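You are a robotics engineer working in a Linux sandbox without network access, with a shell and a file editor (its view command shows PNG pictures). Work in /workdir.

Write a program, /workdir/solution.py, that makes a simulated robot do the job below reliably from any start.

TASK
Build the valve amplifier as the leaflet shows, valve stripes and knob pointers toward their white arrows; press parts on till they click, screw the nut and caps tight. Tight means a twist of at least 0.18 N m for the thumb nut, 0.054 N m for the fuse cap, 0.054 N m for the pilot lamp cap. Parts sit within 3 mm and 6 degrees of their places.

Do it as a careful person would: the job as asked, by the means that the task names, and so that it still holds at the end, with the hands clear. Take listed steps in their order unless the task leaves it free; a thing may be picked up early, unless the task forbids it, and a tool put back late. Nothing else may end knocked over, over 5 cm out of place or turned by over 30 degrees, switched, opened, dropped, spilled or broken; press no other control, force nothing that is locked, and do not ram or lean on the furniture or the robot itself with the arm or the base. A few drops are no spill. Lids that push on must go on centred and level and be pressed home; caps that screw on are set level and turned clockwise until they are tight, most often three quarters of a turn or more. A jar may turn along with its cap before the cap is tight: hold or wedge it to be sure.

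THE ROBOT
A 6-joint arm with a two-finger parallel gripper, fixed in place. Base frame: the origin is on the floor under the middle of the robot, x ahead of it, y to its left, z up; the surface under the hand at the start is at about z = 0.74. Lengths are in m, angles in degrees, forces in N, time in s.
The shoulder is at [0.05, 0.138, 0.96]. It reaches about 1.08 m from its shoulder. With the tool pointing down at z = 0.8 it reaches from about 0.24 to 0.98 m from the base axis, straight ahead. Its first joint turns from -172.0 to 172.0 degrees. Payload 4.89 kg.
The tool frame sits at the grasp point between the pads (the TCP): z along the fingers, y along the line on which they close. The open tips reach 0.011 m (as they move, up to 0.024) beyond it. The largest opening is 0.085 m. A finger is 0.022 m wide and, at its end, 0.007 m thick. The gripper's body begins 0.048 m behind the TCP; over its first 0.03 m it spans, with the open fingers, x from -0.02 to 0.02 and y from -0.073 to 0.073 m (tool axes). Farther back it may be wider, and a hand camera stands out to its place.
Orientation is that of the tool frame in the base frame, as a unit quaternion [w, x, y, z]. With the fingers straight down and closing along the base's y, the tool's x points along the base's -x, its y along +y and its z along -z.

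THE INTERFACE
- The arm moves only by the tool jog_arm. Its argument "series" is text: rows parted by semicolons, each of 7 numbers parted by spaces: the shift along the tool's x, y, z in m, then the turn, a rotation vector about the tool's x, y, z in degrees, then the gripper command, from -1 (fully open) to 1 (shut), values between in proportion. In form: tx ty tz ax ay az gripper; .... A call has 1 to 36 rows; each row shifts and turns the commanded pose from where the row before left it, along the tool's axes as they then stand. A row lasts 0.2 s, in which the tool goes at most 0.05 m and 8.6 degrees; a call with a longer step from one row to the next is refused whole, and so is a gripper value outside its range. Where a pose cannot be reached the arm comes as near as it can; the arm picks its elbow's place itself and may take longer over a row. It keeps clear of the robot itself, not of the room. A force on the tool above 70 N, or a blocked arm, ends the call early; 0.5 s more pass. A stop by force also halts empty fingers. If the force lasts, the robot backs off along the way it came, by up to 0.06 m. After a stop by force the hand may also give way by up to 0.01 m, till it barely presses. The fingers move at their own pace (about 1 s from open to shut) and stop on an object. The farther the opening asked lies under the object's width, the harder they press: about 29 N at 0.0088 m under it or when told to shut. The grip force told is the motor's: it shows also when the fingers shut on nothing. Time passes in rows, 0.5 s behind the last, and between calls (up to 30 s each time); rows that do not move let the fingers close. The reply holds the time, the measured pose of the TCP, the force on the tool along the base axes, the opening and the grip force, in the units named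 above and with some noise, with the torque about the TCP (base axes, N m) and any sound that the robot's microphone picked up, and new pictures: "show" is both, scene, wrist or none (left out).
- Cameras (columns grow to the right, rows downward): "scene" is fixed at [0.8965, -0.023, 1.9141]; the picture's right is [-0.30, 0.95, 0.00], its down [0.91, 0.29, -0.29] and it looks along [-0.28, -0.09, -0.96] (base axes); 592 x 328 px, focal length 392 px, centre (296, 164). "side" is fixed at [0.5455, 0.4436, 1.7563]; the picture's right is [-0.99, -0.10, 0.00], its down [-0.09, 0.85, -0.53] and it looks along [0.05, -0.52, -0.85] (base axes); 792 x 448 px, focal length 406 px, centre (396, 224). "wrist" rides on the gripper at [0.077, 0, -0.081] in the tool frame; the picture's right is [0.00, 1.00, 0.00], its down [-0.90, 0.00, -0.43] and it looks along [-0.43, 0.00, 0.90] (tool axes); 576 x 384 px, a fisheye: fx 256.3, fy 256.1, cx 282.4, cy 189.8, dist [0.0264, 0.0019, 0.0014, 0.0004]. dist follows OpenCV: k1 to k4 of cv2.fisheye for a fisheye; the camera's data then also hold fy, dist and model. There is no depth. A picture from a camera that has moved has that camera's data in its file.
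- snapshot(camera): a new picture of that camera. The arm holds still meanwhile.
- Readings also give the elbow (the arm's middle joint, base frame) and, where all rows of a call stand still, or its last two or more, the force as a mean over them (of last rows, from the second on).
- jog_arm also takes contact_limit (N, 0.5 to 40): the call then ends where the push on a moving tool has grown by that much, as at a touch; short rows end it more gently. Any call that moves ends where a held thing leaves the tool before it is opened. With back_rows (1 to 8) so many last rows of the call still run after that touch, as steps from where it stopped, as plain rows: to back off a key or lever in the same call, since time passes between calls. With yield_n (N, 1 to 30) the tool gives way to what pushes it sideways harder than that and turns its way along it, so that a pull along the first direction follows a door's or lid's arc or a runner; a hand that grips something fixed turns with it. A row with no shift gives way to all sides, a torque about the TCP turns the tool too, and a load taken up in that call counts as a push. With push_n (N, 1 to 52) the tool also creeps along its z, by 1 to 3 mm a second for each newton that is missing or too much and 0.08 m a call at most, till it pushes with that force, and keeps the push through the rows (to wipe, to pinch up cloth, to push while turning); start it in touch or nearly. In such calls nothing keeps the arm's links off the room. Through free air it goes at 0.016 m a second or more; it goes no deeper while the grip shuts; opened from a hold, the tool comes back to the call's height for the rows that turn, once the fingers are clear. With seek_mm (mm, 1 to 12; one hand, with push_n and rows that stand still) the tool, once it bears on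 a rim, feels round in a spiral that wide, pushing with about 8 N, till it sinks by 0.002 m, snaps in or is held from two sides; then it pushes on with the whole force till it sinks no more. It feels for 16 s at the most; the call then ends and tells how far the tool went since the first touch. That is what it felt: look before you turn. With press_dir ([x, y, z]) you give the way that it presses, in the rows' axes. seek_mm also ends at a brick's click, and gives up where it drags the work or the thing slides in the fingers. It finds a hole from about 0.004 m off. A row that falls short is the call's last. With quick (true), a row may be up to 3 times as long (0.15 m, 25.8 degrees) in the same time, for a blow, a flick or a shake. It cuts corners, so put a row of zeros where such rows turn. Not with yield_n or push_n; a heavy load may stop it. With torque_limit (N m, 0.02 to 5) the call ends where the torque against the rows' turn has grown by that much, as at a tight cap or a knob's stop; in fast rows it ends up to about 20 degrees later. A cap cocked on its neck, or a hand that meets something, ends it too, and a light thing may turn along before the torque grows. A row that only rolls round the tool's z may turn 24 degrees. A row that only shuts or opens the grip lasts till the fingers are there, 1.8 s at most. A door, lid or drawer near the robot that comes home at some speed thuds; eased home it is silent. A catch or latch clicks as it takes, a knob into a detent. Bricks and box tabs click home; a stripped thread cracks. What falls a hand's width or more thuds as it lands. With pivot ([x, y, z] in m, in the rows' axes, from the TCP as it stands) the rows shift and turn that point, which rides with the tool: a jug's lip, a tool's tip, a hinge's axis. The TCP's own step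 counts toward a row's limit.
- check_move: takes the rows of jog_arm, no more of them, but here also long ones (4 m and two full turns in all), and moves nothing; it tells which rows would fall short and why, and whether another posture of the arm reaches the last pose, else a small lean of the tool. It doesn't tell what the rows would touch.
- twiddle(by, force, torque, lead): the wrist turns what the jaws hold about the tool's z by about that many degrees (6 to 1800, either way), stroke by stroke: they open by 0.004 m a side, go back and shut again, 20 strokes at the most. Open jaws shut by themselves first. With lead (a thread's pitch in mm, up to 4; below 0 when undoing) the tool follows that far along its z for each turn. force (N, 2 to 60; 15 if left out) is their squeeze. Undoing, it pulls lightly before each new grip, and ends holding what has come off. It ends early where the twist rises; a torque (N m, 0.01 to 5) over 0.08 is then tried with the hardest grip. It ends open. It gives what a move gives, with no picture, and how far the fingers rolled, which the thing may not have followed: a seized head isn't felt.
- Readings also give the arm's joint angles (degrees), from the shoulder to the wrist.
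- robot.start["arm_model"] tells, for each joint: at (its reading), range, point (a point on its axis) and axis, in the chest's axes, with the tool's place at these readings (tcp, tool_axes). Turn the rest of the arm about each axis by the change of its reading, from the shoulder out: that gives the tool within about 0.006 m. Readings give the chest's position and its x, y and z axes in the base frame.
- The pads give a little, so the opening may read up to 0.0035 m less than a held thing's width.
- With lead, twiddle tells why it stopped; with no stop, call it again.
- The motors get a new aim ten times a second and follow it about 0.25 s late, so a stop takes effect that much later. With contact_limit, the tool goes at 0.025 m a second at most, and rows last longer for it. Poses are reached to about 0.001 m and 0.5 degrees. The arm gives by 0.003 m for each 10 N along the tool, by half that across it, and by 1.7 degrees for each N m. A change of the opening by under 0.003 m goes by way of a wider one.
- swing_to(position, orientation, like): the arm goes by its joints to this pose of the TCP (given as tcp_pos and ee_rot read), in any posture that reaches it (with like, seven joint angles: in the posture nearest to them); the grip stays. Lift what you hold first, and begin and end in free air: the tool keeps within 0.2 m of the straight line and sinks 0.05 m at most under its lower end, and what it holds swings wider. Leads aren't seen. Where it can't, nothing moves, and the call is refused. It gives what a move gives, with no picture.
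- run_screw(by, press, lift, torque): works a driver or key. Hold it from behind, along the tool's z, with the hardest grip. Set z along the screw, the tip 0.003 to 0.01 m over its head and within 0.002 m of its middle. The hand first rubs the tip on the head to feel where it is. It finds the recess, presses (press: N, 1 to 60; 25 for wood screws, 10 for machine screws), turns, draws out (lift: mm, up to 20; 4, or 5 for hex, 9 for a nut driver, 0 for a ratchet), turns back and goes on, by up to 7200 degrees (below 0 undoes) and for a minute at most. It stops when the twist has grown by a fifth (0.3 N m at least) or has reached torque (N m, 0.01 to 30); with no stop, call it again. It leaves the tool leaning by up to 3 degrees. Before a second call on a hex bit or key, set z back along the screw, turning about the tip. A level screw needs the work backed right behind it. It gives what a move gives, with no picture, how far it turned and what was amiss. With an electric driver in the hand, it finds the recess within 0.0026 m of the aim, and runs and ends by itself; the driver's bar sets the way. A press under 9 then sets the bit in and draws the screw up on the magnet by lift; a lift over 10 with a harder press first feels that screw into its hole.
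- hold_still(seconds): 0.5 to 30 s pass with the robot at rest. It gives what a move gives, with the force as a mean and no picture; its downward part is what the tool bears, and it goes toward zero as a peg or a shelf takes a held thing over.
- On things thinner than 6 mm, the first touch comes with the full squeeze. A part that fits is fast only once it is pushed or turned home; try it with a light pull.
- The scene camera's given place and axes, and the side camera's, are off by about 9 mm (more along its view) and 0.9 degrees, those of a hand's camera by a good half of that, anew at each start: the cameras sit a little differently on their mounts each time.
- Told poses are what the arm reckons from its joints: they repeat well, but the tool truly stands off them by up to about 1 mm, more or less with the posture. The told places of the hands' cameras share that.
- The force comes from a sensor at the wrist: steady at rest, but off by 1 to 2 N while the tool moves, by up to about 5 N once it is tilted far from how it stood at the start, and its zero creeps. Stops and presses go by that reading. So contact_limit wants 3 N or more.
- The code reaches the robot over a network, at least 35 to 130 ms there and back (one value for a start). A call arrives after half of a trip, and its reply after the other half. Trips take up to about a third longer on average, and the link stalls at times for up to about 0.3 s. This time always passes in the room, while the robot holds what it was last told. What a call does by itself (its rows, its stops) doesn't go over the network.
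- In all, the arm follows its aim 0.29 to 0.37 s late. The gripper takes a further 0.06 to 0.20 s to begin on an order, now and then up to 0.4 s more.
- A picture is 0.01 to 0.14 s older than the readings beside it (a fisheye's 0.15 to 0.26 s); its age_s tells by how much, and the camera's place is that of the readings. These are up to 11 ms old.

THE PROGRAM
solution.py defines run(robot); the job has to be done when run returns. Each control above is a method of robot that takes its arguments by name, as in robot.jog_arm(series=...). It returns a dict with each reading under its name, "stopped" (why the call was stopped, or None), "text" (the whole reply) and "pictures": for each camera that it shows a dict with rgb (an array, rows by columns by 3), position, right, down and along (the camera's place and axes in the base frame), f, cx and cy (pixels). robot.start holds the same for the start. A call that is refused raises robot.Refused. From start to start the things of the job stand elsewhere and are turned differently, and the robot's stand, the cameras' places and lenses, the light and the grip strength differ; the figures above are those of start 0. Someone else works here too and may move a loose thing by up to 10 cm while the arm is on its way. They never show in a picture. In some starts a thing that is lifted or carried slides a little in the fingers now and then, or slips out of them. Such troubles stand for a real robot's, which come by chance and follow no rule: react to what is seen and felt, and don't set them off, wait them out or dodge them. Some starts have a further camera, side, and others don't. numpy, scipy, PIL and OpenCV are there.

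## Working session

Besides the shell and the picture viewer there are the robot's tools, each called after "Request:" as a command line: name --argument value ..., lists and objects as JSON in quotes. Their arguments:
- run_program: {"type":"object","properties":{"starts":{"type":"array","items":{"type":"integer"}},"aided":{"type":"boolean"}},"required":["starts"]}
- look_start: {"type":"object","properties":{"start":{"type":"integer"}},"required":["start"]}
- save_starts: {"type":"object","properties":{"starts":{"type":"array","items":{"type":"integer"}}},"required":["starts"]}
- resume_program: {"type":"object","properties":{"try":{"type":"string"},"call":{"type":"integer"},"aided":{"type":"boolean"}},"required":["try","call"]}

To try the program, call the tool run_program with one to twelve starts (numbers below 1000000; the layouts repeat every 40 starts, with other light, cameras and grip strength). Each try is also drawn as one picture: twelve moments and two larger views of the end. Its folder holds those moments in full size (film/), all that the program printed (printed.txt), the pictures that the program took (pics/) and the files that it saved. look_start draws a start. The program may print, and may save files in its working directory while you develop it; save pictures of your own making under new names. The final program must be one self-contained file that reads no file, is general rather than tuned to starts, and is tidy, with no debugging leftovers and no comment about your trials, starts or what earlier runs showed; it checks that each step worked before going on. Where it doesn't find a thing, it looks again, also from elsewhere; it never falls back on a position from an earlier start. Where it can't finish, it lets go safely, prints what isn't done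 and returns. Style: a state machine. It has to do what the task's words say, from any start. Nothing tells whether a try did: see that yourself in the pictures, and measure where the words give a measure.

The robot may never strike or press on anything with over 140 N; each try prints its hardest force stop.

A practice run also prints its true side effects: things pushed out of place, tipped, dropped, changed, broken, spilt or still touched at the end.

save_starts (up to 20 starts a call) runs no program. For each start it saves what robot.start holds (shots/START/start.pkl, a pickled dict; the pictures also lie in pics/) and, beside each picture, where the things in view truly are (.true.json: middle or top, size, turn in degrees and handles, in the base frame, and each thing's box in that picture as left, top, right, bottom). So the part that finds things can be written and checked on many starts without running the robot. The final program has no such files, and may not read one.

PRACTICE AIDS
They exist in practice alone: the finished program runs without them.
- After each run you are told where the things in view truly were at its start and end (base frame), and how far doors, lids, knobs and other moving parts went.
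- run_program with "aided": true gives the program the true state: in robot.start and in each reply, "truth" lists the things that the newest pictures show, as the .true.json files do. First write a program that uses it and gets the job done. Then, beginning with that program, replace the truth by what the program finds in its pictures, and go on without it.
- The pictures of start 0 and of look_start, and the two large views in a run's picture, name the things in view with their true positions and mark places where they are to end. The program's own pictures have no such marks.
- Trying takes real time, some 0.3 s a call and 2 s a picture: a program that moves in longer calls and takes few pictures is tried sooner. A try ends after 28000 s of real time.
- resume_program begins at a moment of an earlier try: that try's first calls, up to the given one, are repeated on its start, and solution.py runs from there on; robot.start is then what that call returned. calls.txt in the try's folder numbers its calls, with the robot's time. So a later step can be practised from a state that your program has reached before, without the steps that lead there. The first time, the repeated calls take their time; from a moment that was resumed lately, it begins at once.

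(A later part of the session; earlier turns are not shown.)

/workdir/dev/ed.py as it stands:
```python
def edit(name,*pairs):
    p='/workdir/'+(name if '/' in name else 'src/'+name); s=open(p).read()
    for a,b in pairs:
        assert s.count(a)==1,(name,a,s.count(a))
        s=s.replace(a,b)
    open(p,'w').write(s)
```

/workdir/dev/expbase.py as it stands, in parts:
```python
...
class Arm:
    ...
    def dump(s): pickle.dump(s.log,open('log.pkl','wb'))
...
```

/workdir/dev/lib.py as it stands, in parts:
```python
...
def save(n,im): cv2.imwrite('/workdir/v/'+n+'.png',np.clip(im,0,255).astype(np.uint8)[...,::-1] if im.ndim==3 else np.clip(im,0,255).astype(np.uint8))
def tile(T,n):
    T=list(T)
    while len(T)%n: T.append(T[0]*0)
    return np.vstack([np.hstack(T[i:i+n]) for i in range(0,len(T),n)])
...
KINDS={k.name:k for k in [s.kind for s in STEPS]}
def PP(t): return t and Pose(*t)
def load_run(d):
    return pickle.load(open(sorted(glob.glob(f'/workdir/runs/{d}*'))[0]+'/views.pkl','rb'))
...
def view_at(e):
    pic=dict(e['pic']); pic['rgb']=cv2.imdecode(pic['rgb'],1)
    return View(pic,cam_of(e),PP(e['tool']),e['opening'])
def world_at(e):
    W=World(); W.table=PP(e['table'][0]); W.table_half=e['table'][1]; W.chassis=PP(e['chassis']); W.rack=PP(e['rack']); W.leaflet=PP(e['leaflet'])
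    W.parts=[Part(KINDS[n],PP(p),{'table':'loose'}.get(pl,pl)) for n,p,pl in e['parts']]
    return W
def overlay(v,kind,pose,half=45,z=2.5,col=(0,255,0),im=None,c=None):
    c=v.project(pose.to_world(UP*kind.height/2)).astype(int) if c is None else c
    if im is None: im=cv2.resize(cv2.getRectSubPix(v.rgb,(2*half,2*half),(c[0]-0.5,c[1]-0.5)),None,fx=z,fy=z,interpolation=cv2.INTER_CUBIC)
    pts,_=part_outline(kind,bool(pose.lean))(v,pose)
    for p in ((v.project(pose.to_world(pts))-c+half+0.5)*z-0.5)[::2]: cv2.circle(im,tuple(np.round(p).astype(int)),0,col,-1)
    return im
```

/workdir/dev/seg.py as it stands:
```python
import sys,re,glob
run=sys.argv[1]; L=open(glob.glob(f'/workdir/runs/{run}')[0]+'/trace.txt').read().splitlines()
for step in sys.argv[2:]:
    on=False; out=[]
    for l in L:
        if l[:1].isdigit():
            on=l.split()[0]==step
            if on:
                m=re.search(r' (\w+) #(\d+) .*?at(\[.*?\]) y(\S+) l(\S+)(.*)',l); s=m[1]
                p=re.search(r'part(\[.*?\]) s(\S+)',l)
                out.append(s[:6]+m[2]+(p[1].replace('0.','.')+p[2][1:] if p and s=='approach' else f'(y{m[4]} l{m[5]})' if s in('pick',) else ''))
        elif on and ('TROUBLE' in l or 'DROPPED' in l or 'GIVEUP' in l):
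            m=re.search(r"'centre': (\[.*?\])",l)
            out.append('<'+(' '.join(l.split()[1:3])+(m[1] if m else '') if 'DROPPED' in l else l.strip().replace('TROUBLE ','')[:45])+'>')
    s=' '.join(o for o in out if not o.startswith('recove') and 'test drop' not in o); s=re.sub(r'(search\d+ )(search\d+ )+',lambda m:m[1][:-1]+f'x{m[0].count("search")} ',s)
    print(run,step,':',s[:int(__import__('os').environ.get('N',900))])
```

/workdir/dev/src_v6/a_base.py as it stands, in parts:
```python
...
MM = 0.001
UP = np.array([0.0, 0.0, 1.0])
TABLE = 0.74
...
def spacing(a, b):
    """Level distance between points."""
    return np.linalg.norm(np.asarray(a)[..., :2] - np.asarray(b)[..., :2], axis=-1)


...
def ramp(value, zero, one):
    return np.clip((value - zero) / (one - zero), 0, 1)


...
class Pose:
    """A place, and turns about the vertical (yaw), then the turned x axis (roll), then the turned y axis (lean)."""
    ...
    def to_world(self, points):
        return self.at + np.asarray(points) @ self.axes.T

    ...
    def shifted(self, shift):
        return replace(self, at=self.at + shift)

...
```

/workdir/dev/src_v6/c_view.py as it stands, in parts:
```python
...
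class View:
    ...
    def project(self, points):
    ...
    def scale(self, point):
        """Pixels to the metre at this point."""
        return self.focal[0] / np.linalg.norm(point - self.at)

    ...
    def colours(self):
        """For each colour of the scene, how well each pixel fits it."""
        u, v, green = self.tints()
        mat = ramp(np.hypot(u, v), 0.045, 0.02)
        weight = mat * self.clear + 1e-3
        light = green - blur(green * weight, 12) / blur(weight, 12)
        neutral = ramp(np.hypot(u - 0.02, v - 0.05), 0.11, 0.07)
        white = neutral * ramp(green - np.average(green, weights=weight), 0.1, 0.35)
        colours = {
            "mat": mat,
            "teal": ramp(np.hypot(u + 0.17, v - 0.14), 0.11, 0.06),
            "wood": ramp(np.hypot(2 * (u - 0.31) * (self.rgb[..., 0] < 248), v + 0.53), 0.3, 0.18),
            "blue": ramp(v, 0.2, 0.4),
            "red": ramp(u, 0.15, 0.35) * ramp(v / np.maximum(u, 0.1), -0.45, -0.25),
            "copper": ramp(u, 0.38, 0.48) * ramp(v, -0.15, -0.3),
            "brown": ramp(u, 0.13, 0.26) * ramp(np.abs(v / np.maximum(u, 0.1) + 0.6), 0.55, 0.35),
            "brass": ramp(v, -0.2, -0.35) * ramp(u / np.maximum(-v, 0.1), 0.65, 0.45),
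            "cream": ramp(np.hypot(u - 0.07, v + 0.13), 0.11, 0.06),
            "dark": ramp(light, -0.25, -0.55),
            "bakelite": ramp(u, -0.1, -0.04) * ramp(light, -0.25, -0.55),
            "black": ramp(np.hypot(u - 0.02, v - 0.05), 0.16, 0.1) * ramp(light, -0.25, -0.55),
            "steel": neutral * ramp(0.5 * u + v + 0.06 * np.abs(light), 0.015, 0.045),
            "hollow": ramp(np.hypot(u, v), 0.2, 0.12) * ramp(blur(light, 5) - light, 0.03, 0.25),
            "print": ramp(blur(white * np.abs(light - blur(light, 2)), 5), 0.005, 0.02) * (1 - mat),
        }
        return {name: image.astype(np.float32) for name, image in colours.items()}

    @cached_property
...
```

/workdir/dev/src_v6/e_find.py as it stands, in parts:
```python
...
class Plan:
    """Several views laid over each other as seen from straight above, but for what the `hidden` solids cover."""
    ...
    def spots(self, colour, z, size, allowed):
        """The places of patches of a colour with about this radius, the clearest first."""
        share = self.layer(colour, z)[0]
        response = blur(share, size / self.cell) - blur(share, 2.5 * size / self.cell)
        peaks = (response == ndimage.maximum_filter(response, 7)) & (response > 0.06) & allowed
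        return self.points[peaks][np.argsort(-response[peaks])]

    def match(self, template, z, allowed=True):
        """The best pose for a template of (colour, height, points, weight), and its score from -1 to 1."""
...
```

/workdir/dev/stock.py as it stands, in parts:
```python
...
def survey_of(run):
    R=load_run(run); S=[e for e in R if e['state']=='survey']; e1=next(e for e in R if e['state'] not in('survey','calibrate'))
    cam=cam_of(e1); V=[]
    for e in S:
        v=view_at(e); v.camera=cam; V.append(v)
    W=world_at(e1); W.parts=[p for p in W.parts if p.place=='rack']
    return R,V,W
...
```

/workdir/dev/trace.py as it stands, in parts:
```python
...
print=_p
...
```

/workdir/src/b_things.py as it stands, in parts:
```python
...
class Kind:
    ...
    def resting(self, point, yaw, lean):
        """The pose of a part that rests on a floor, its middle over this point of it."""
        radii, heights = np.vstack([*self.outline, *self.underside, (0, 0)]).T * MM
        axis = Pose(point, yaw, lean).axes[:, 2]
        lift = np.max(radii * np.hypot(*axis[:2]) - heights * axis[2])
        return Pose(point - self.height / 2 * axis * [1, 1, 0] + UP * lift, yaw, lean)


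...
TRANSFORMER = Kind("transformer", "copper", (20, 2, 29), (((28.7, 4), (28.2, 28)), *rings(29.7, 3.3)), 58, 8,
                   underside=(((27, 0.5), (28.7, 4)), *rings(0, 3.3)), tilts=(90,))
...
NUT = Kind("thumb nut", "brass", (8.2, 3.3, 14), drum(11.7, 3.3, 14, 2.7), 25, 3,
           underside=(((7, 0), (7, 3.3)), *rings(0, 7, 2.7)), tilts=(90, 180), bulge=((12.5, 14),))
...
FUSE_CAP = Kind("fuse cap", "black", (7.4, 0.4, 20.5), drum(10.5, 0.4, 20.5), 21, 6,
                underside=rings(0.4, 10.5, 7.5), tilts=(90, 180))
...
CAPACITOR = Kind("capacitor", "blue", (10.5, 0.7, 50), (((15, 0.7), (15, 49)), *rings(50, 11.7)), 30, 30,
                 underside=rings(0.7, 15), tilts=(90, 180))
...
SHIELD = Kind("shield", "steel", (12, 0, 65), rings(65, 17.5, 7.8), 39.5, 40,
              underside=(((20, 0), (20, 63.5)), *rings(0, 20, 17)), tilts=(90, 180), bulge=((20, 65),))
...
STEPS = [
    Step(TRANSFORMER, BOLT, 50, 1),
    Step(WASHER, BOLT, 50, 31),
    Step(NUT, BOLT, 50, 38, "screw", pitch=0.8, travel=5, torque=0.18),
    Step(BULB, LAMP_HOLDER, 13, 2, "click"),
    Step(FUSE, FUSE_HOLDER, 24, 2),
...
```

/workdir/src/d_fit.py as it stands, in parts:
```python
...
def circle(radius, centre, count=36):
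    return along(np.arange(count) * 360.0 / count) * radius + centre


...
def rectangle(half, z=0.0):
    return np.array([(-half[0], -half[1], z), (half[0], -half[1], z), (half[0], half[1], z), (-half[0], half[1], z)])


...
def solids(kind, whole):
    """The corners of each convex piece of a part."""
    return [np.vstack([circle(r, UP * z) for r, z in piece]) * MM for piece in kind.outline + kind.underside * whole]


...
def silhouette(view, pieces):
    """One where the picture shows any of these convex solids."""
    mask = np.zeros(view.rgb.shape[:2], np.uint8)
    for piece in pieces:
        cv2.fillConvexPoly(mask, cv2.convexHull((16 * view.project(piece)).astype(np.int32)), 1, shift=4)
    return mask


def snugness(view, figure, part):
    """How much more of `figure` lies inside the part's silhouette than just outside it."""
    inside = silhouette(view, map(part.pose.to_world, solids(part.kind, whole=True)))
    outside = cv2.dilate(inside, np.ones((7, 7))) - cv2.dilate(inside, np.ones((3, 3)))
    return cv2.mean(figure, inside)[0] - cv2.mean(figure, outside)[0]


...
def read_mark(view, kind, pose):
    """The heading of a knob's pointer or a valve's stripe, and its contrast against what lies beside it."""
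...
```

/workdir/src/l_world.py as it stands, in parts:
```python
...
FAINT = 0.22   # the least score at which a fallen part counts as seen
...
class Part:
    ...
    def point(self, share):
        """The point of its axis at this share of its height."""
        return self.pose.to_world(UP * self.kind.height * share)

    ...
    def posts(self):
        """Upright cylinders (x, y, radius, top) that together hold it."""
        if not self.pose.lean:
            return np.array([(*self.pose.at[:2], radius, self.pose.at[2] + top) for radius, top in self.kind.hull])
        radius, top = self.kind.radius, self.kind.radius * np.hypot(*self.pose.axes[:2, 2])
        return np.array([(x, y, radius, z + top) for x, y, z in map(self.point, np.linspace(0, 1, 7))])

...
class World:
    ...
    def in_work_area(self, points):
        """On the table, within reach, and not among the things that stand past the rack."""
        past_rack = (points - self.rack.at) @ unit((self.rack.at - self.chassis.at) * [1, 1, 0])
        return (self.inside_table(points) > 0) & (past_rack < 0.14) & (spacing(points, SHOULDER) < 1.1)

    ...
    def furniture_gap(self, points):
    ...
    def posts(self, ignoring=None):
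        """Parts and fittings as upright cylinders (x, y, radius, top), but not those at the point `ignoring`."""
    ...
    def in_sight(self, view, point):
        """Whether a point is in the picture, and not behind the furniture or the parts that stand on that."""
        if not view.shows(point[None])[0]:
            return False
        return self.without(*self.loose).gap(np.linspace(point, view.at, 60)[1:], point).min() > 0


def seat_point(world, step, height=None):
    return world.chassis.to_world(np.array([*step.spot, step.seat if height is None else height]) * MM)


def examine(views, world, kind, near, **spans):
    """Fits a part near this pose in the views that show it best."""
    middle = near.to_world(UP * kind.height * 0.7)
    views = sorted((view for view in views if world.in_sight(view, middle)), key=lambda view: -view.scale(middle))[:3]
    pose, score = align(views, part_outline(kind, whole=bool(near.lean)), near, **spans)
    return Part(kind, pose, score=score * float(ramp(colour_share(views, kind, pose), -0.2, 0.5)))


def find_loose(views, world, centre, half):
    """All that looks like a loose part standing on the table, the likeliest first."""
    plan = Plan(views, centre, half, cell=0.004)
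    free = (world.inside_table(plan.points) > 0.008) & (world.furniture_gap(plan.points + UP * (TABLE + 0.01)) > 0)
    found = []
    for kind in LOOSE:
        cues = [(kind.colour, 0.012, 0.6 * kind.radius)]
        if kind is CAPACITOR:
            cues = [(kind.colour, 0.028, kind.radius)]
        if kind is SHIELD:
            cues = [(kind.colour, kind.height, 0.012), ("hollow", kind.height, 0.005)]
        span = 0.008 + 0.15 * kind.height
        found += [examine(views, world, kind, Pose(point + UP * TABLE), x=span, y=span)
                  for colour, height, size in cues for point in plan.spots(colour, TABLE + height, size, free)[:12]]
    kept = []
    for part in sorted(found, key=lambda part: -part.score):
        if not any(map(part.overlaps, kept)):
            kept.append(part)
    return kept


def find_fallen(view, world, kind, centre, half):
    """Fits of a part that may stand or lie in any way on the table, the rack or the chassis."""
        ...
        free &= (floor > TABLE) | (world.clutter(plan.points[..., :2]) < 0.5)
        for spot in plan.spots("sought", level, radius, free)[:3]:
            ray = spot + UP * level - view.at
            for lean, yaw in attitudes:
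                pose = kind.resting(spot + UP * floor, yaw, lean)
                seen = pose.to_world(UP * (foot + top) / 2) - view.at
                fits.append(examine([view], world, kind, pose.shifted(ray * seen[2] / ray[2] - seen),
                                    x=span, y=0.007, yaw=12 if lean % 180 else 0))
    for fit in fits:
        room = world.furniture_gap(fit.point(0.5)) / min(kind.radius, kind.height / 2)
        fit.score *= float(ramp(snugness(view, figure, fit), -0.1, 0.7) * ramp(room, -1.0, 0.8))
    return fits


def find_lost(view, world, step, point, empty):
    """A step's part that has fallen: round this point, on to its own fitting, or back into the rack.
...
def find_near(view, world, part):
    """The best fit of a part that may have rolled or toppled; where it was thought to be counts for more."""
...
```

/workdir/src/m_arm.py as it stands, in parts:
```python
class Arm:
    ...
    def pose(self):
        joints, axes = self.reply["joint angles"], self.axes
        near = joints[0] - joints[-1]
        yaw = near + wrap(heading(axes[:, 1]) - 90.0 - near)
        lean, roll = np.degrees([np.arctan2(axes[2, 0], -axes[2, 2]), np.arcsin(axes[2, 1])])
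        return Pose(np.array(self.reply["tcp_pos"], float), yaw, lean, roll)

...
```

View /workdir/v/a.png

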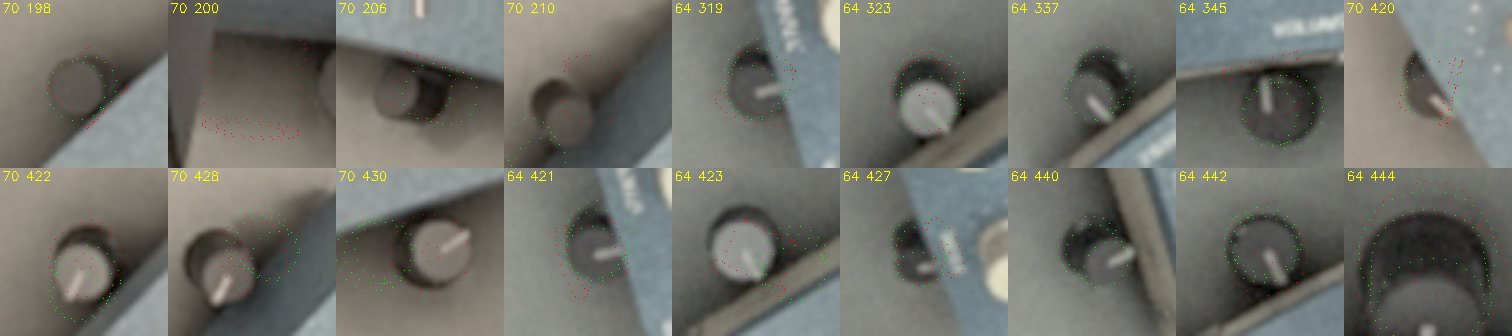

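```bash
cd /workdir && cat > dev/bench_make.py <<'E'
# collects (view, reference pose) pairs from forced drops
exec(open('/workdir/dev/lib.py').read())
import re,os
cv2.setNumThreads(1)
out=[]
for d in sorted(glob.glob('runs/03[456]_*')):
    if not os.path.exists(d+'/views.pkl'): continue
    R=pickle.load(open(d+'/views.pkl','rb')); L=open(d+'/trace.txt').read().split('\n')
    st=[(i,m) for i,l in enumerate(L) for m in [re.match(r'(\d+) (.*?) (\w+) #(\d+) ',l)] if m]
    for i,l in enumerate(L):
        if 'DROPPED' not in l: continue
        after=[(j,m) for j,m in st if j>i]; step=after[0][1][1]; n0=int(after[0][1][4]); name=after[0][1][2]
        k=next((q for q,(j,m) in enumerate(after) if m[3]=='pick' or m[1]!=step),None)
        if k is None or after[k][1][1]!=step or after[k+1][1][3] not in('aim','set_down'): continue
        if any(m[3]=='make_room' for j,m in after[:k]): continue
        n1=int(after[k][1][4]); e=[e for e in R if e['n']==n1]
        if not e or e[0]['part'][0]!=name: continue
        e=e[0]; v=view_at(e); W=world_at(e); W.clutter=lambda p:np.zeros(p.shape[:-1]); p=PP(e['part'][1])
        part=min(W.parts,key=lambda q:spacing(q.pose.at,p.at)); 
        if spacing(part.pose.at,seat_point(W,next(s for s in STEPS if s.kind is part.kind)))<0.004: continue
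        f=find_near(v,W,part)
        if not f: continue
        for x in R:
            if n0<x['n']<=n1 and x['state'] in('search','approach'):
                x=dict(x); x['parts']=[q for q in x['parts'] if not(q[0]==name and spacing(q[1][0],f.pose.at)<0.05) ]
                if world_at(x).in_sight(view_at(x),f.point(.5)): out.append((d[5:],x,name,f.point(.5),f.pose.lean))
    print(d,len(out),flush=True)
for run,name,at,lo,hi in (('036_start70','fuse cap',(0.589,-0.308),190,222),('036_start64','black knob',(0.665,-0.333),313,347),('035_start70','black knob',(0.571,-0.312),414,440),('035_start64','black knob',(0.665,-0.334),415,452)):
    p=np.array([*at,TABLE+0.01])
    for x in load_run(run):
        if lo<x['n']<=hi:
            x=dict(x); x['parts']=[q for q in x['parts'] if q[2]!='hand' and spacing(q[1][0],p)>0.03]
            v=view_at(x)
            if world_at(x).in_sight(v,p+UP*0.01) and np.linalg.norm(v.at-p)<0.42: out.append(('H'+run,x,name,p,0))
pickle.dump(out,open('dev/bench.pkl','wb'))
E
timeout 570 python3 dev/bench_make.py | tail -3
cat > dev/bench.py <<'E'
exec(open('/workdir/dev/lib.py').read())
import os
cv2.setNumThreads(1)
if os.environ.get('X'): exec(open(os.environ['X']).read())
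B=pickle.load(open('dev/bench.pkl','rb')); pat=sys.argv[1]; res=Counter(); bad=[]
for run,e,name,p,lean in B:
    if not any(q in name for q in pat.split(',')): continue
    v=view_at(e); W=world_at(e); W.clutter=lambda p:np.zeros(p.shape[:-1]); k=KINDS[name]
    F=find_fallen(v,W,k,p,0.16 if e['state']=='search' else 0.07); b=max(F,key=lambda f:f.score,default=None)
    cls=lambda l:0 if l==0 else 2 if l==180 else 1
    r='none' if not b or b.score<FAINT else 'far' if spacing(b.point(.5),p)>0.015 else 'att' if cls(b.pose.lean)!=cls(lean) and not(k in(CAPACITOR,FUSE_CAP,NUT) and cls(lean)!=1 and cls(b.pose.lean)!=1) else 'ok'
    res[('H' if run[0]=='H' else name[:5]+e['state'][0]),r]+=1
    if r!='ok': bad.append(f"{run[-11:-8]}/{run[-2:]}:{e['n']}{r[0]}")
for g in sorted({g for g,_ in res}): print(g,{r:res[g,r] for r in('ok','att','far','none') if res[g,r]},end='; ')
print(); 
if os.environ.get('V'): print(' '.join(bad))
E
```

```text
runs/036_start68 365
runs/036_start70 383
runs/036_start72 411
```

```bash
cd /workdir && time V=1 python3 dev/bench.py black,fuse
```

```text
H {'att': 10, 'none': 11}; blacka {'ok': 14, 'none': 2}; blacks {'ok': 8, 'att': 3}; fuse a {'ok': 13, 'none': 4}; fuse s {'ok': 12}; 
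034/59:202n 034/75:209n 034/75:388a 034/76:326a 035/59:164n 035/67:298n 036/67:295n 036/72:154n 036/72:287a 036/70:198a 036/70:200n 036/70:206a 036/70:210n 036/64:319a 036/64:321n 036/64:323a 036/64:337n 036/64:345a 035/70:420n 035/70:422a 035/70:428n 035/70:430a 035/64:421n 035/64:423n 035/64:427a 035/64:429n 035/64:438a 035/64:440n 035/64:442a 035/64:444n
real	1m24.850s
user	1m59.675s
sys	0m1.150s
```

```bash
cd /workdir && cat > /tmp/x1.py <<'E'
MODE=os.environ.get('M','')
def snugness(view, figure, known, part):
    inside = silhouette(view, map(part.pose.to_world, solids(part.kind, whole=True)))
    outside = cv2.dilate(inside, np.ones((7, 7))) - cv2.dilate(inside, np.ones((3, 3)))
    return cv2.mean(figure, inside*known)[0] - cv2.mean(figure, outside*known)[0]
def find_fallen(view, world, kind, centre, half):
    def corners(x, y, radius, top):
        return np.vstack([circle(radius + MM, (x, y, z), 12) for z in (world.floor(np.array([x, y, 0])), top)])
    def beside(posts):
        return view.clear * (1 - silhouette(view, [corners(*post) for post in posts]))
    unknown = beside(world.posts())
    if kind in (TRANSFORMER, CAPACITOR):
        unknown = np.maximum(unknown, view.colours[kind.colour] * beside(p for part in world.parts for p in part.posts))
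    figure = unknown * (1 - np.max([view.colours[ground] for ground in ("mat", "teal", "wood")], axis=0))
    view.colours["sought"] = unknown * view.colours[kind.colour]
    if 's' in MODE and kind.colour=='black': view.colours["sought"] = figure * np.maximum(view.colours["black"], view.colours["steel"])
    boxes=[pose.to_world(np.vstack([rectangle(h+MM),rectangle(h+MM,TABLE-pose.at[2])])) for pose,h in world.boxes]
    plan = Plan([view], centre[:2], (half, half), cell=0.003)
    plan2 = Plan([view], centre[:2], (half, half), cell=0.003,hidden=boxes)
    floors, (radius, foot, top) = world.floor(plan.points), np.array(kind.band) * MM
    attitudes = [(lean, yaw) for lean in (0, *kind.tilts) for yaw in range(0, 360, 20 if lean % 180 else 360)]
    span, fits = 0.004 + 0.2 * (top - foot), []
    for floor in np.unique(floors):
        level = floor + min(kind.radius, kind.height)
        free = (floors == floor) & world.in_work_area(plan.points) & (world.furniture_gap(plan.points + UP * level) > 0)
        free &= (floor > TABLE) | (world.clutter(plan.points[..., :2]) < 0.5)
        hide='h' in MODE and floor==TABLE
        known=1-silhouette(view,boxes if 'k' in MODE and floor==TABLE else [])
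        for spot in (plan2 if hide else plan).spots("sought", level, radius, free)[:3]:
            ray = spot + UP * level - view.at
            for lean, yaw in attitudes:
                pose = kind.resting(spot + UP * floor, yaw, lean)
                seen = pose.to_world(UP * (foot + top) / 2) - view.at
                w=(0.014,0.014) if 'w' in MODE and not lean%180 else (span,0.007)
                fit=examine([view], world, kind, pose.shifted(ray * seen[2] / ray[2] - seen), x=max(w[0],span), y=w[1], yaw=12 if lean % 180 else 0)
                room = world.furniture_gap(fit.point(0.5)) / min(kind.radius, kind.height / 2)
                if 'p' in MODE and kind.mark=='pointer' and not lean: fit.score+=0.3*np.clip(read_mark(view,kind,fit.pose)[1],0,0.5)
                fit.score *= float(ramp(snugness(view, figure, known, fit), -0.1, 0.7) * ramp(room, -1.0, 0.8))
                fits.append(fit)
    return fits
E
(for m in s shkp; do echo $m $(M=$m X=/tmp/x1.py python3 dev/bench.py black,fuse); done) > /tmp/o1 & (for m in wp shkpw; do echo $m $(M=$m X=/tmp/x1.py python3 dev/bench.py black,fuse); done) > /tmp/o2; wait; cat /tmp/o1 /tmp/o2
```

```text
s H {'ok': 2, 'att': 11, 'none': 8}; blacka {'ok': 13, 'far': 1, 'none': 2}; blacks {'ok': 8, 'att': 3}; fuse a {'ok': 14, 'none': 3}; fuse s {'ok': 12};
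shkp H {'ok': 11, 'att': 8, 'none': 2}; blacka {'ok': 13, 'far': 1, 'none': 2}; blacks {'ok': 9, 'att': 2}; fuse a {'ok': 14, 'none': 3}; fuse s {'ok': 12};
wp H {'ok': 6, 'att': 8, 'none': 7}; blacka {'ok': 14, 'att': 1, 'none': 1}; blacks {'ok': 9, 'att': 2}; fuse a {'ok': 14, 'none': 3}; fuse s {'ok': 12};
shkpw H {'ok': 12, 'att': 8, 'none': 1}; blacka {'ok': 13, 'att': 1, 'far': 1, 'none': 1}; blacks {'ok': 9, 'att': 2}; fuse a {'ok': 14, 'none': 3}; fuse s {'ok': 12};
```

```bash
cd /workdir && cat >> dev/bench.py <<'E'
if os.environ.get('T'):
    save('a',tile(TT,min(len(TT),9)))
E
python3 - <<'E'
s=open('/workdir/dev/bench.py').read()
s=s.replace("res=Counter(); bad=[]","res=Counter(); bad=[]; TT=[]")
s=s.replace("""    if r!='ok': bad""","""    if r!='ok' and os.environ.get('T'):
        c=v.project(p).astype(int); h=int(max(24,v.scale(p)*k.height*1.1)); im=cv2.resize(overlay(v,k,b.pose if b else Pose(p*5),half=h,z=168/2/h,c=c),(168,168)); im=(255*(im/255.)**0.6).astype(np.uint8)
        cv2.putText(im,f"{run[-2:]}:{e['n']}{r[0]} {lean:.0f}>{b.pose.lean if b else 0:.0f} {b.score if b else 0:.2f}",(2,12),0,0.4,(255,255,0),1); TT.append(im)
    if r!='ok': bad""")
open('/workdir/dev/bench.py','w').write(s)
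E
T=1 M=shkpw X=/tmp/x1.py python3 dev/bench.py black,fuse
```

```text
H {'ok': 12, 'att': 8, 'none': 1}; blacka {'ok': 13, 'att': 1, 'far': 1, 'none': 1}; blacks {'ok': 9, 'att': 2}; fuse a {'ok': 14, 'none': 3}; fuse s {'ok': 12}; 
```

View /workdir/v/a.png

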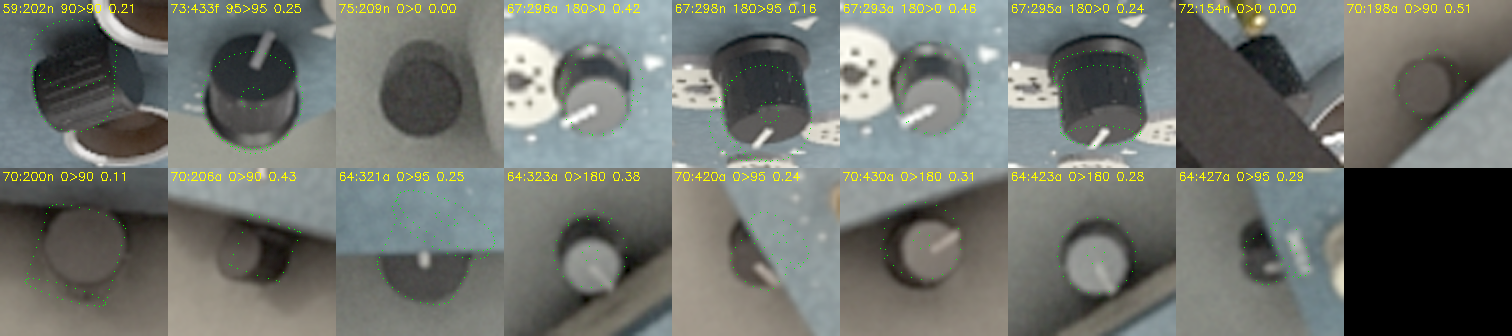

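```bash
cd /workdir && python3 - <<'E'
s=open('/tmp/x1.py').read()
s=s.replace("""    view.colours["sought"] = unknown * view.colours[kind.colour]
""","""    if 'c' in MODE and kind.colour=='black': view.colours["black"] = np.maximum(view.colours["black"], view.colours["steel"])
    view.colours["sought"] = unknown * view.colours[kind.colour]
""")
open('/tmp/x1.py','w').write(s)
import pickle
B=pickle.load(open('dev/bench.pkl','rb'))
B=[(r,e,n,p,0 if r.endswith('67') and n=='black knob' else l) for r,e,n,p,l in B]
pickle.dump(B,open('dev/bench.pkl','wb'))
E
(for m in cshkpw cskp; do echo $m $(V=1 M=$m X=/tmp/x1.py python3 dev/bench.py black,fuse); done) > /tmp/o1 & (for m in cshkp cshp; do echo $m $(V=1 M=$m X=/tmp/x1.py python3 dev/bench.py black,fuse); done) > /tmp/o2; wait; cat /tmp/o1 /tmp/o2
```

```text
cshkpw H {'ok': 15, 'att': 6}; blacka {'ok': 14, 'far': 1, 'none': 1}; blacks {'ok': 11}; fuse a {'ok': 15, 'none': 2}; fuse s {'ok': 12}; 034/73:433f 034/75:209n 035/67:298n 036/72:154n 036/70:198a 036/70:206a 036/64:321a 035/70:420a 035/64:427a 035/64:438a
cskp H {'ok': 14, 'att': 7}; blacka {'ok': 13, 'far': 1, 'none': 2}; blacks {'ok': 11}; fuse a {'ok': 15, 'none': 2}; fuse s {'ok': 12}; 034/73:433f 034/75:209n 035/67:298n 036/67:295n 036/72:154n 036/70:198a 036/70:206a 036/64:321a 036/64:345a 035/70:420a 035/64:427a 035/64:438a
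cshkp H {'ok': 15, 'att': 6}; blacka {'ok': 13, 'far': 1, 'none': 2}; blacks {'ok': 11}; fuse a {'ok': 15, 'none': 2}; fuse s {'ok': 12}; 034/73:433f 034/75:209n 035/67:298n 036/67:295n 036/72:154n 036/70:198a 036/70:206a 036/64:321a 035/70:420a 035/64:427a 035/64:438a
cshp H {'ok': 10, 'att': 6, 'none': 5}; blacka {'ok': 13, 'far': 1, 'none': 2}; blacks {'ok': 11}; fuse a {'ok': 15, 'none': 2}; fuse s {'ok': 12}; 034/73:433f 034/75:209n 035/67:298n 036/67:295n 036/72:154n 036/70:198a 036/70:206a 036/64:319a 036/64:321n 036/64:337n 036/64:345a 035/70:420n 035/64:421n 035/64:427a 035/64:429n 035/64:438a
```

```bash
cd /workdir && grep -n '"black"\|"steel"\|"dark"' src/*.py; cat dev/stock.py | head -40; cp -r src /tmp/src_before; (V=1 python3 dev/bench.py transformer,nut,lamp,red,cream > /tmp/b1.txt &  V=1 python3 dev/bench.py capac,shield > /tmp/b2.txt; wait); cat /tmp/b1.txt /tmp/b2.txt
```

```text
src/b_things.py:67:WASHER = Kind("washer", "steel", (15, 2, 2), rings(2, 21, 2.8), 41.5, -4.5)
src/b_things.py:72:FUSE = Kind("fuse", "steel", (2, 0, 32), drum(3, 10, 32), 6.4, 24, underside=(((3, 0), (3, 32)),), tilts=(90,))
src/b_things.py:75:FUSE_CAP = Kind("fuse cap", "black", (7.4, 0.4, 20.5), drum(10.5, 0.4, 20.5), 21, 6,
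src/b_things.py:77:RED_KNOB, CREAM_KNOB, BLACK_KNOB = map(knob, ("red", "cream", "black"))
src/b_things.py:83:SHIELD = Kind("shield", "steel", (12, 0, 65), rings(65, 17.5, 7.8), 39.5, 40,
src/c_view.py:100:            "dark": ramp(light, -0.25, -0.55),
src/c_view.py:102:            "black": ramp(np.hypot(u - 0.02, v - 0.05), 0.16, 0.1) * ramp(light, -0.25, -0.55),
src/c_view.py:103:            "steel": neutral * ramp(0.5 * u + v + 0.06 * np.abs(light), 0.015, 0.045),
src/d_fit.py:115:        return max(share(kind.colour, radius, [top]), share("dark", 4, [top]) - 0.3)
exec(open('/workdir/dev/lib.py').read())
def survey_of(run):
    R=load_run(run); S=[e for e in R if e['state']=='survey']; e1=next(e for e in R if e['state'] not in('survey','calibrate'))
    cam=cam_of(e1); V=[]
    for e in S:
        v=view_at(e); v.camera=cam; V.append(v)
    W=world_at(e1); W.parts=[p for p in W.parts if p.place=='rack']
    return R,V,W
if __name__=='__main__':
  T=[]
  for run in sys.argv[1:]:
    R,V,W=survey_of(run); print(run,V[0].camera.cast)
    for p in find_loose(V,W,(0.62,-0.25),(0.55,0.7))[:16]:
        mid=p.point(0.7); vs=sorted((v for v in V if W.in_sight(v,mid)),key=lambda v:-v.scale(mid))[:3]
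        print(f'  {p.kind.name} {p.pose.at[:2].round(3)} s{p.score:.2f} col{colour_share(vs,p.kind,p.pose):.2f} n{len(vs)}')
    v=V[2]; T+=[v.rgb[:260,60:440]]+[np.dstack([v.colours[c][:260,60:440]*255]*3) for c in('mat','black','steel','cream')]
  save('a',tile(T,5))
creama {'ok': 37, 'att': 3, 'none': 1}; creams {'ok': 32, 'att': 2}; lamp a {'ok': 17, 'att': 1, 'none': 5}; lamp s {'ok': 16, 'att': 1, 'far': 1, 'none': 1}; red ka {'ok': 20, 'none': 1}; red ks {'ok': 13, 'att': 2, 'none': 1}; thumba {'ok': 12, 'none': 2}; thumbs {'ok': 14}; transa {'ok': 11, 'att': 2}; transs {'ok': 13}; 
034/66:128n 034/66:341n 034/73:270a 034/76:45a 034/76:226a 035/66:233n 035/66:556a 035/66:558a 035/67:120a 035/75:91n 035/75:135n 036/57:129n 036/57:260n 036/57:264n 036/57:329a 036/57:331a 036/57:333a 036/64:148f 036/64:150n 036/64:154a 036/70:95n 036/70:167n 036/72:45a
capaca {'ok': 30, 'far': 2, 'none': 3}; capacs {'ok': 37}; shiela {'ok': 15, 'far': 1, 'none': 15}; shiels {'ok': 29, 'att': 1, 'none': 14}; 
034/64:557n 034/66:616f 034/66:645n 034/66:649n 034/73:612n 034/73:616n 034/75:635n 034/75:637n 034/76:361n 034/76:559a 034/76:563n 035/59:366n 035/59:445n 035/59:449n 035/64:651n 035/64:653n 035/67:508n 035/67:512n 035/75:385n 035/75:499n 035/75:544n 035/75:546n 036/62:532n 036/62:536n 036/62:564n 036/64:423f 036/64:425f 036/64:580n 036/64:582n 036/67:523n 036/67:600n 036/68:685n 036/72:443n 036/72:447n 036/72:477n 036/72:481n
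```

```bash
cd /workdir && cat > /tmp/e.py <<'E'
exec(open('/workdir/dev/ed.py').read())
edit('c_view.py',("""            "black": ramp(np.hypot(u - 0.02, v - 0.05), 0.16, 0.1) * ramp(light, -0.25, -0.55),
""","""            "soot": ramp(np.hypot(u - 0.02, v - 0.05), 0.16, 0.1) * ramp(light, -0.25, -0.55),
"""),("""        return {name: image.astype(np.float32) for name, image in colours.items()}
""","""        colours["black"] = np.maximum(colours["soot"], colours["steel"])   # a black part's top may gleam
        return {name: image.astype(np.float32) for name, image in colours.items()}
"""))
edit('l_world.py',("""        cues = [(kind.colour, 0.012, 0.6 * kind.radius)]
""","""        cues = [("soot" if kind.colour == "black" else kind.colour, 0.012, 0.6 * kind.radius)]
"""),("""    view.colours["sought"] = unknown * view.colours[kind.colour]
""","""    view.colours["sought"] = view.colours[kind.colour] * (figure if kind.colour == "black" else unknown)
"""),("""    for fit in fits:
        room = world.furniture_gap(fit.point(0.5)) / min(kind.radius, kind.height / 2)
        fit.score *= float(ramp(snugness(view, figure, fit), -0.1, 0.7) * ramp(room, -1.0, 0.8))
    return fits
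""","""    return [replace(fit, score=credit(view, world, figure, fit)) for fit in fits]
"""),("""def find_fallen(view, world, kind, centre, half):
""",'''def credit(view, world, figure, fit):
    """A fit's score, weighed by how well the part then fills the `figure` and keeps out of the furniture."""
    kind, middle, score = fit.kind, fit.point(0.5), fit.score
    if kind.mark == "pointer" and not fit.pose.lean:
        score += 0.3 * np.clip(read_mark(view, kind, fit.pose)[1], 0, 0.5)
    boxes = [pose.to_world(np.vstack([rectangle(half + MM, z) for z in (0, TABLE - pose.at[2])]))
             for pose, half in world.boxes if world.floor(middle) == TABLE]
    room = world.furniture_gap(middle) / min(kind.radius, kind.height / 2)
    return float(score * ramp(snugness(view, figure, fit, boxes), -0.1, 0.7) * ramp(room, -1.0, 0.8))


def find_fallen(view, world, kind, centre, half):
'''))
edit('d_fit.py',('''def snugness(view, figure, part):
    """How much more of `figure` lies inside the part's silhouette than just outside it."""
''','''def snugness(view, figure, part, hidden):
    """How much more of `figure` lies inside the part's silhouette than just outside, but for the `hidden` solids."""
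'''),("""    return cv2.mean(figure, inside)[0] - cv2.mean(figure, outside)[0]
""","""    free = 1 - silhouette(view, hidden)
    return cv2.mean(figure, inside * free)[0] - cv2.mean(figure, outside * free)[0]
"""))
E
python3 /tmp/e.py && ./build.sh; (V=1 python3 dev/bench.py transformer,nut,lamp,red,cream > /tmp/b1.txt &  T=1 V=1 python3 dev/bench.py shield > /tmp/b2.txt; V=1 python3 dev/bench.py capac,black,fuse >> /tmp/b2.txt; wait); cat /tmp/b1.txt /tmp/b2.txt
```

```text
Still running in the background as job /tmp/bash_jobs.1000/12eb9262982b (pid 17562).
```

View /workdir/v/a.png

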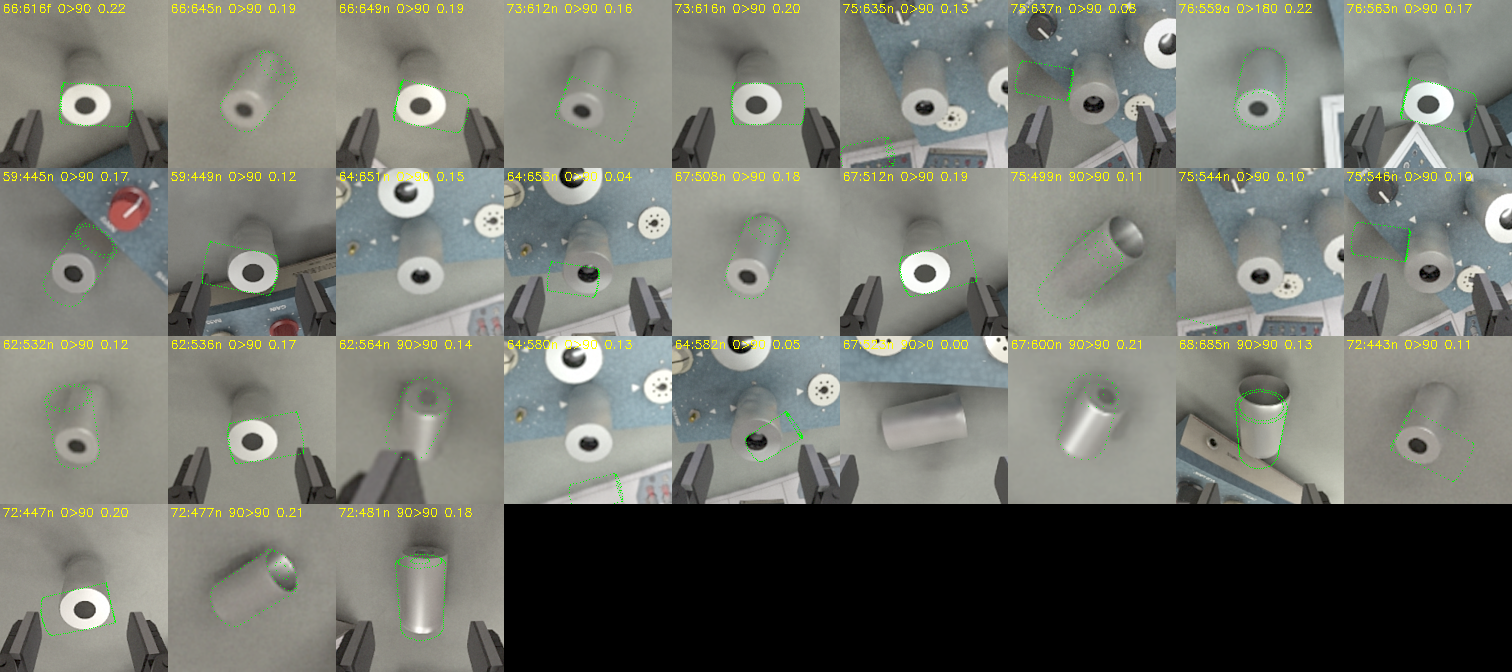

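```bash
cd /workdir && cat /tmp/b1.txt /tmp/b2.txt | grep -v "^03"; N=400 python3 dev/seg.py 036_start62 18 19; N=300 python3 dev/seg.py 036_start72 18 19;  N=300 python3 dev/seg.py 035_start67 19; grep -A3 "DROPPED 18" runs/036_start62/trace.txt | cut -c1-250
```

```text
creama {'ok': 39, 'att': 2}; creams {'ok': 34}; lamp a {'ok': 17, 'att': 1, 'none': 5}; lamp s {'ok': 16, 'att': 1, 'far': 1, 'none': 1}; red ka {'ok': 20, 'none': 1}; red ks {'ok': 14, 'att': 1, 'none': 1}; thumba {'ok': 12, 'none': 2}; thumbs {'ok': 14}; transa {'ok': 11, 'att': 2}; transs {'ok': 13}; 
shiela {'ok': 16, 'far': 1, 'none': 14}; shiels {'ok': 29, 'att': 1, 'none': 14}; 
H {'ok': 14, 'att': 7}; blacka {'ok': 13, 'far': 1, 'none': 2}; blacks {'ok': 11}; capaca {'ok': 30, 'far': 2, 'none': 3}; capacs {'ok': 37}; fuse a {'ok': 15, 'none': 2}; fuse s {'ok': 12}; 
036_start62 18 : approa504[.626 -.616 .740].51 pick506(y-58 l-12) set_do512 approa519[.620 -.450 .740].76 pick521(y-58 l-0) aim525 <18shie:0z32 {'name':[0.621, -0.45, 0.772]> search530x2 approa534[.621 -.449 .740].62 pick536(y41 l-0) aim540 insert542 press547 releas548 check550
036_start62 19 : approa551[.774 -.526 .740].49 pick553(y41 l0) aim557 <19shie:90z20 {'name':[0.852, -0.429, 0.76]> search562x2 approa566[.879 -.446 .760].30 pick568(y-35 l-45) set_do572 <the part has slipped out of the fingers> search575 approa577[.675 -.366 .760].26 pick579(y-28 l-0) set_do584 approa589[.681 -.329 .760].40 pick591(y19 l-45) set_do595 approa601[.625 -.345 .740].43 pick603(y17 l0) aim609 insert611 
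036_start72 18 : approa428[.546 -.465 .740].79 pick430(y17 l0) aim436 <18shie:0z32 {'name':[0.561, -0.407, 0.772]> search441x2 approa445[.560 -.408 .740].70 pick447(y43 l0) aim453 insert455 press460 releas461 check463
036_start72 19 : approa464[.768 -.424 .740].50 pick466(y43 l-0) aim470 <19shie:90z20 {'name':[0.73, -0.374, 0.76]> search475x2 approa479[.722 -.345 .760].26 pick481(y104 l0) set_do487 approa494[.698 -.333 .760].41 pick496(y55 l-45) set_do501 approa508[.670 -.370 .740].45 pick510(y55 l-0) aim516 insert518 press522 re
035_start67 19 : approa495[.716 -.528 .740].57 pick497(y-141 l0) aim501 <19shie:0z32 {'name':[0.643, -0.272, 0.772]> search506x2 approa510[.643 -.271 .740].66 pick512(y56 l-0) aim516 <the part has slipped out of the fingers> search518 approa520[.552 -.232 .760].29 pick522(y25 l-30) set_do526 approa533[.544 -.269 .76
   DROPPED 18shie:0z32 {'name': 'valve shield', 'centre': [0.621, -0.45, 0.772], 'size': [0.04, 0.04, 0.065], 'yaw': -75.0, 'tilt': 0, 'foot_top_z': [0.74, 0.805]}
   TROUBLE test drop
18 shield recover #528 t1183 r889 at[0.609 -0.338 0.934] y-58 l-0 w25.5 h75.4 held[-0.1 -0.0 -62.6]
18 shield search #530 t1185 r889 at[0.609 -0.338 0.934] y-58 l-0 w33.6
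```

```bash
cd /workdir && grep -A8 "DROPPED 18" runs/036_start62/trace.txt | cut -c1-150 | tail -6; cat > /tmp/t.py <<'E'
exec(open('/workdir/dev/lib.py').read())
R=load_run('036_start62')
for e in R:
  if 529<e['n']<537:
    v=view_at(e); W=world_at(e); W.clutter=lambda p:np.zeros(p.shape[:-1])
    print(e['n'],e['state'],[(p.kind.name,p.pose.at.round(3)) for p in W.loose])
    for c in ((0.609,-0.338),(0.62,-0.45)):
        f=find_lost(v,W,STEPS[18],np.array([*c,TABLE]),[]); print('  ',f and (f.score,f.pose.lean,f.pose.at))
E
python3 /tmp/t.py
```

```text
18 shield search #530 t1185 r889 at[0.609 -0.338 0.934] y-58 l-0 w33.6
18 shield search #532 t1189 r893 at[0.575 -0.318 0.990] y-29 l-19 w85.3
18 shield approach #534 t1195 r898 at[0.579 -0.364 0.990] y41 l-0 w85.3 part[0.621 -0.449 0.740] s0.62
18 shield pick #536 t1200 r903 at[0.622 -0.449 0.842] y41 l-0 w56.0 part[0.621 -0.450 0.740] s0.95
      settle n1 e[0.1 -0.1 0.0] -0.0 -0.1
      down 39.3 went[0.3 -0.3 -39.7]
532 search [('thumb nut', array([ 0.447, -0.336,  0.74 ])), ('shield', array([ 0.774, -0.526,  0.74 ]))]
   None
   None
534 search [('thumb nut', array([ 0.447, -0.336,  0.74 ])), ('shield', array([ 0.774, -0.526,  0.74 ]))]
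   (0.618397417353654, np.float64(0.0), array([ 0.62144023, -0.44931417,  0.74      ]))
   (0.6173878621478883, np.float64(0.0), array([ 0.62149573, -0.44923586,  0.74      ]))
536 approach [('thumb nut', array([ 0.447, -0.336,  0.74 ])), ('shield', array([ 0.774, -0.526,  0.74 ])), ('shield', array([ 0.621, -0.449,  0.74 ]))]
   None
   None
```

```bash
cd /workdir && cat > /tmp/e.py <<'E'
exec(open('/workdir/dev/ed.py').read())
edit('l_world.py',("""                seen = pose.to_world(UP * (foot + top) / 2) - view.at
""","""                seen = pose.to_world(UP * (top if kind is SHIELD and not lean else (foot + top) / 2)) - view.at
"""))
E
python3 /tmp/e.py && ./build.sh; V=1 python3 dev/bench.py shield; awk 'length>120' src/*.py; grep -n "empty" src/*.py
```

```text
shiela {'ok': 24, 'none': 7}; shiels {'ok': 34, 'att': 1, 'none': 9}; 
034/66:612n 034/75:635n 034/75:637n 035/64:651n 035/64:653n 035/75:499n 035/75:544n 035/75:546n 036/57:585a 036/62:564n 036/64:580n 036/64:582n 036/67:523n 036/67:600n 036/68:685n 036/72:477n 036/72:481n
src/l_world.py:247:def find_lost(view, world, step, point, empty):
src/l_world.py:250:    `empty` holds the places that have already been tried for it in vain.
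src/l_world.py:259:    fits = [fit for fit in fits if fit.score > FAINT and all(spacing(fit.point(0.5), at) > 0.006 for at in empty)]
src/p_job.py:30:        self.empty = []       # the places where the part was sought in vain in this step
src/p_job.py:184:        if found := find_lost(view, world.without(*moved), self.step, point, self.empty):
src/p_job.py:247:            self.empty += [part.point(0.5)] * part.fallen
src/p_job.py:309:                self.empty.append(part.point(0.5))
src/p_job.py:515:        self.part, self.turned, self.failed, self.empty = None, 0.0, [], []
```

```bash
cd /workdir && cat > dev/stock2.py <<'E'
# stock-taking regression: kinds found and the gap between real and false scores
exec(open('/workdir/dev/stock.py').read().split("if __name__")[0])
cv2.setNumThreads(1)
import os
old=os.environ.get('OLD')
for run in sys.argv[1:]:
    R,V,W=survey_of(run)
    row=[]
    for mode in ('new','old'):
        if mode=='old':
            for v in V: v.colours['black']=v.colours['soot']
        F=find_loose(V,W,(0.62,-0.25),(0.55,0.7)); B=[p for p in F if p.kind.colour=='black']
        row.append(f"n{sum(p.score>=0.43 for p in F)} black "+' '.join(f'{p.score:.2f}' for p in B[:4]))
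    print(run[4:],' | '.join(row),flush=True)
E
(python3 dev/stock2.py 031_start56 031_start57 031_start59 031_start61 031_start62 031_start63 031_start64 031_start66 030_start51 > /tmp/s1 & python3 dev/stock2.py 032_start67 032_start68 032_start69 032_start70 032_start72 032_start73 032_start75 032_start76 > /tmp/s2; wait); cat /tmp/s1 /tmp/s2
```

```text
start56 n12 black 0.71 0.60 0.36 0.33 | n12 black 0.71 0.60 0.32 0.32
start57 n12 black 0.76 0.58 0.32 0.30 | n12 black 0.76 0.58 0.27 0.23
start59 n12 black 0.74 0.56 0.33 0.31 | n12 black 0.74 0.56 0.23 0.22
start61 n12 black 0.67 0.55 0.40 0.37 | n12 black 0.67 0.55 0.40 0.30
start62 n12 black 0.71 0.56 0.35 0.33 | n12 black 0.71 0.56 0.29 0.21
start63 n11 black 0.68 0.51 0.33 0.32 | n11 black 0.68 0.51 0.31 0.31
start64 n10 black 0.70 0.51 0.32 0.30 | n10 black 0.70 0.51 0.20 0.17
start66 n12 black 0.68 0.48 0.32 0.32 | n12 black 0.68 0.48 0.32 0.30
start51 n11 black 0.76 0.52 0.37 0.36 | n11 black 0.76 0.52 0.23 0.21
start67 n12 black 0.70 0.57 0.34 0.30 | n12 black 0.70 0.57 0.29 0.28
start68 n10 black 0.75 0.55 0.32 0.31 | n10 black 0.75 0.55 0.32 0.21
start69 n12 black 0.74 0.59 0.37 0.36 | n12 black 0.74 0.59 0.22 0.20
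start70 n12 black 0.67 0.56 0.35 0.31 | n12 black 0.67 0.56 0.26 0.18
start72 n12 black 0.75 0.49 0.33 0.31 | n12 black 0.75 0.49 0.33 0.30
start73 n11 black 0.69 0.57 0.36 0.34 | n11 black 0.69 0.57 0.36 0.19
start75 n12 black 0.72 0.56 0.38 0.33 | n12 black 0.72 0.56 0.31 0.29
start76 n11 black 0.75 0.48 0.37 0.30 | n11 black 0.75 0.48 0.30 0.28
```

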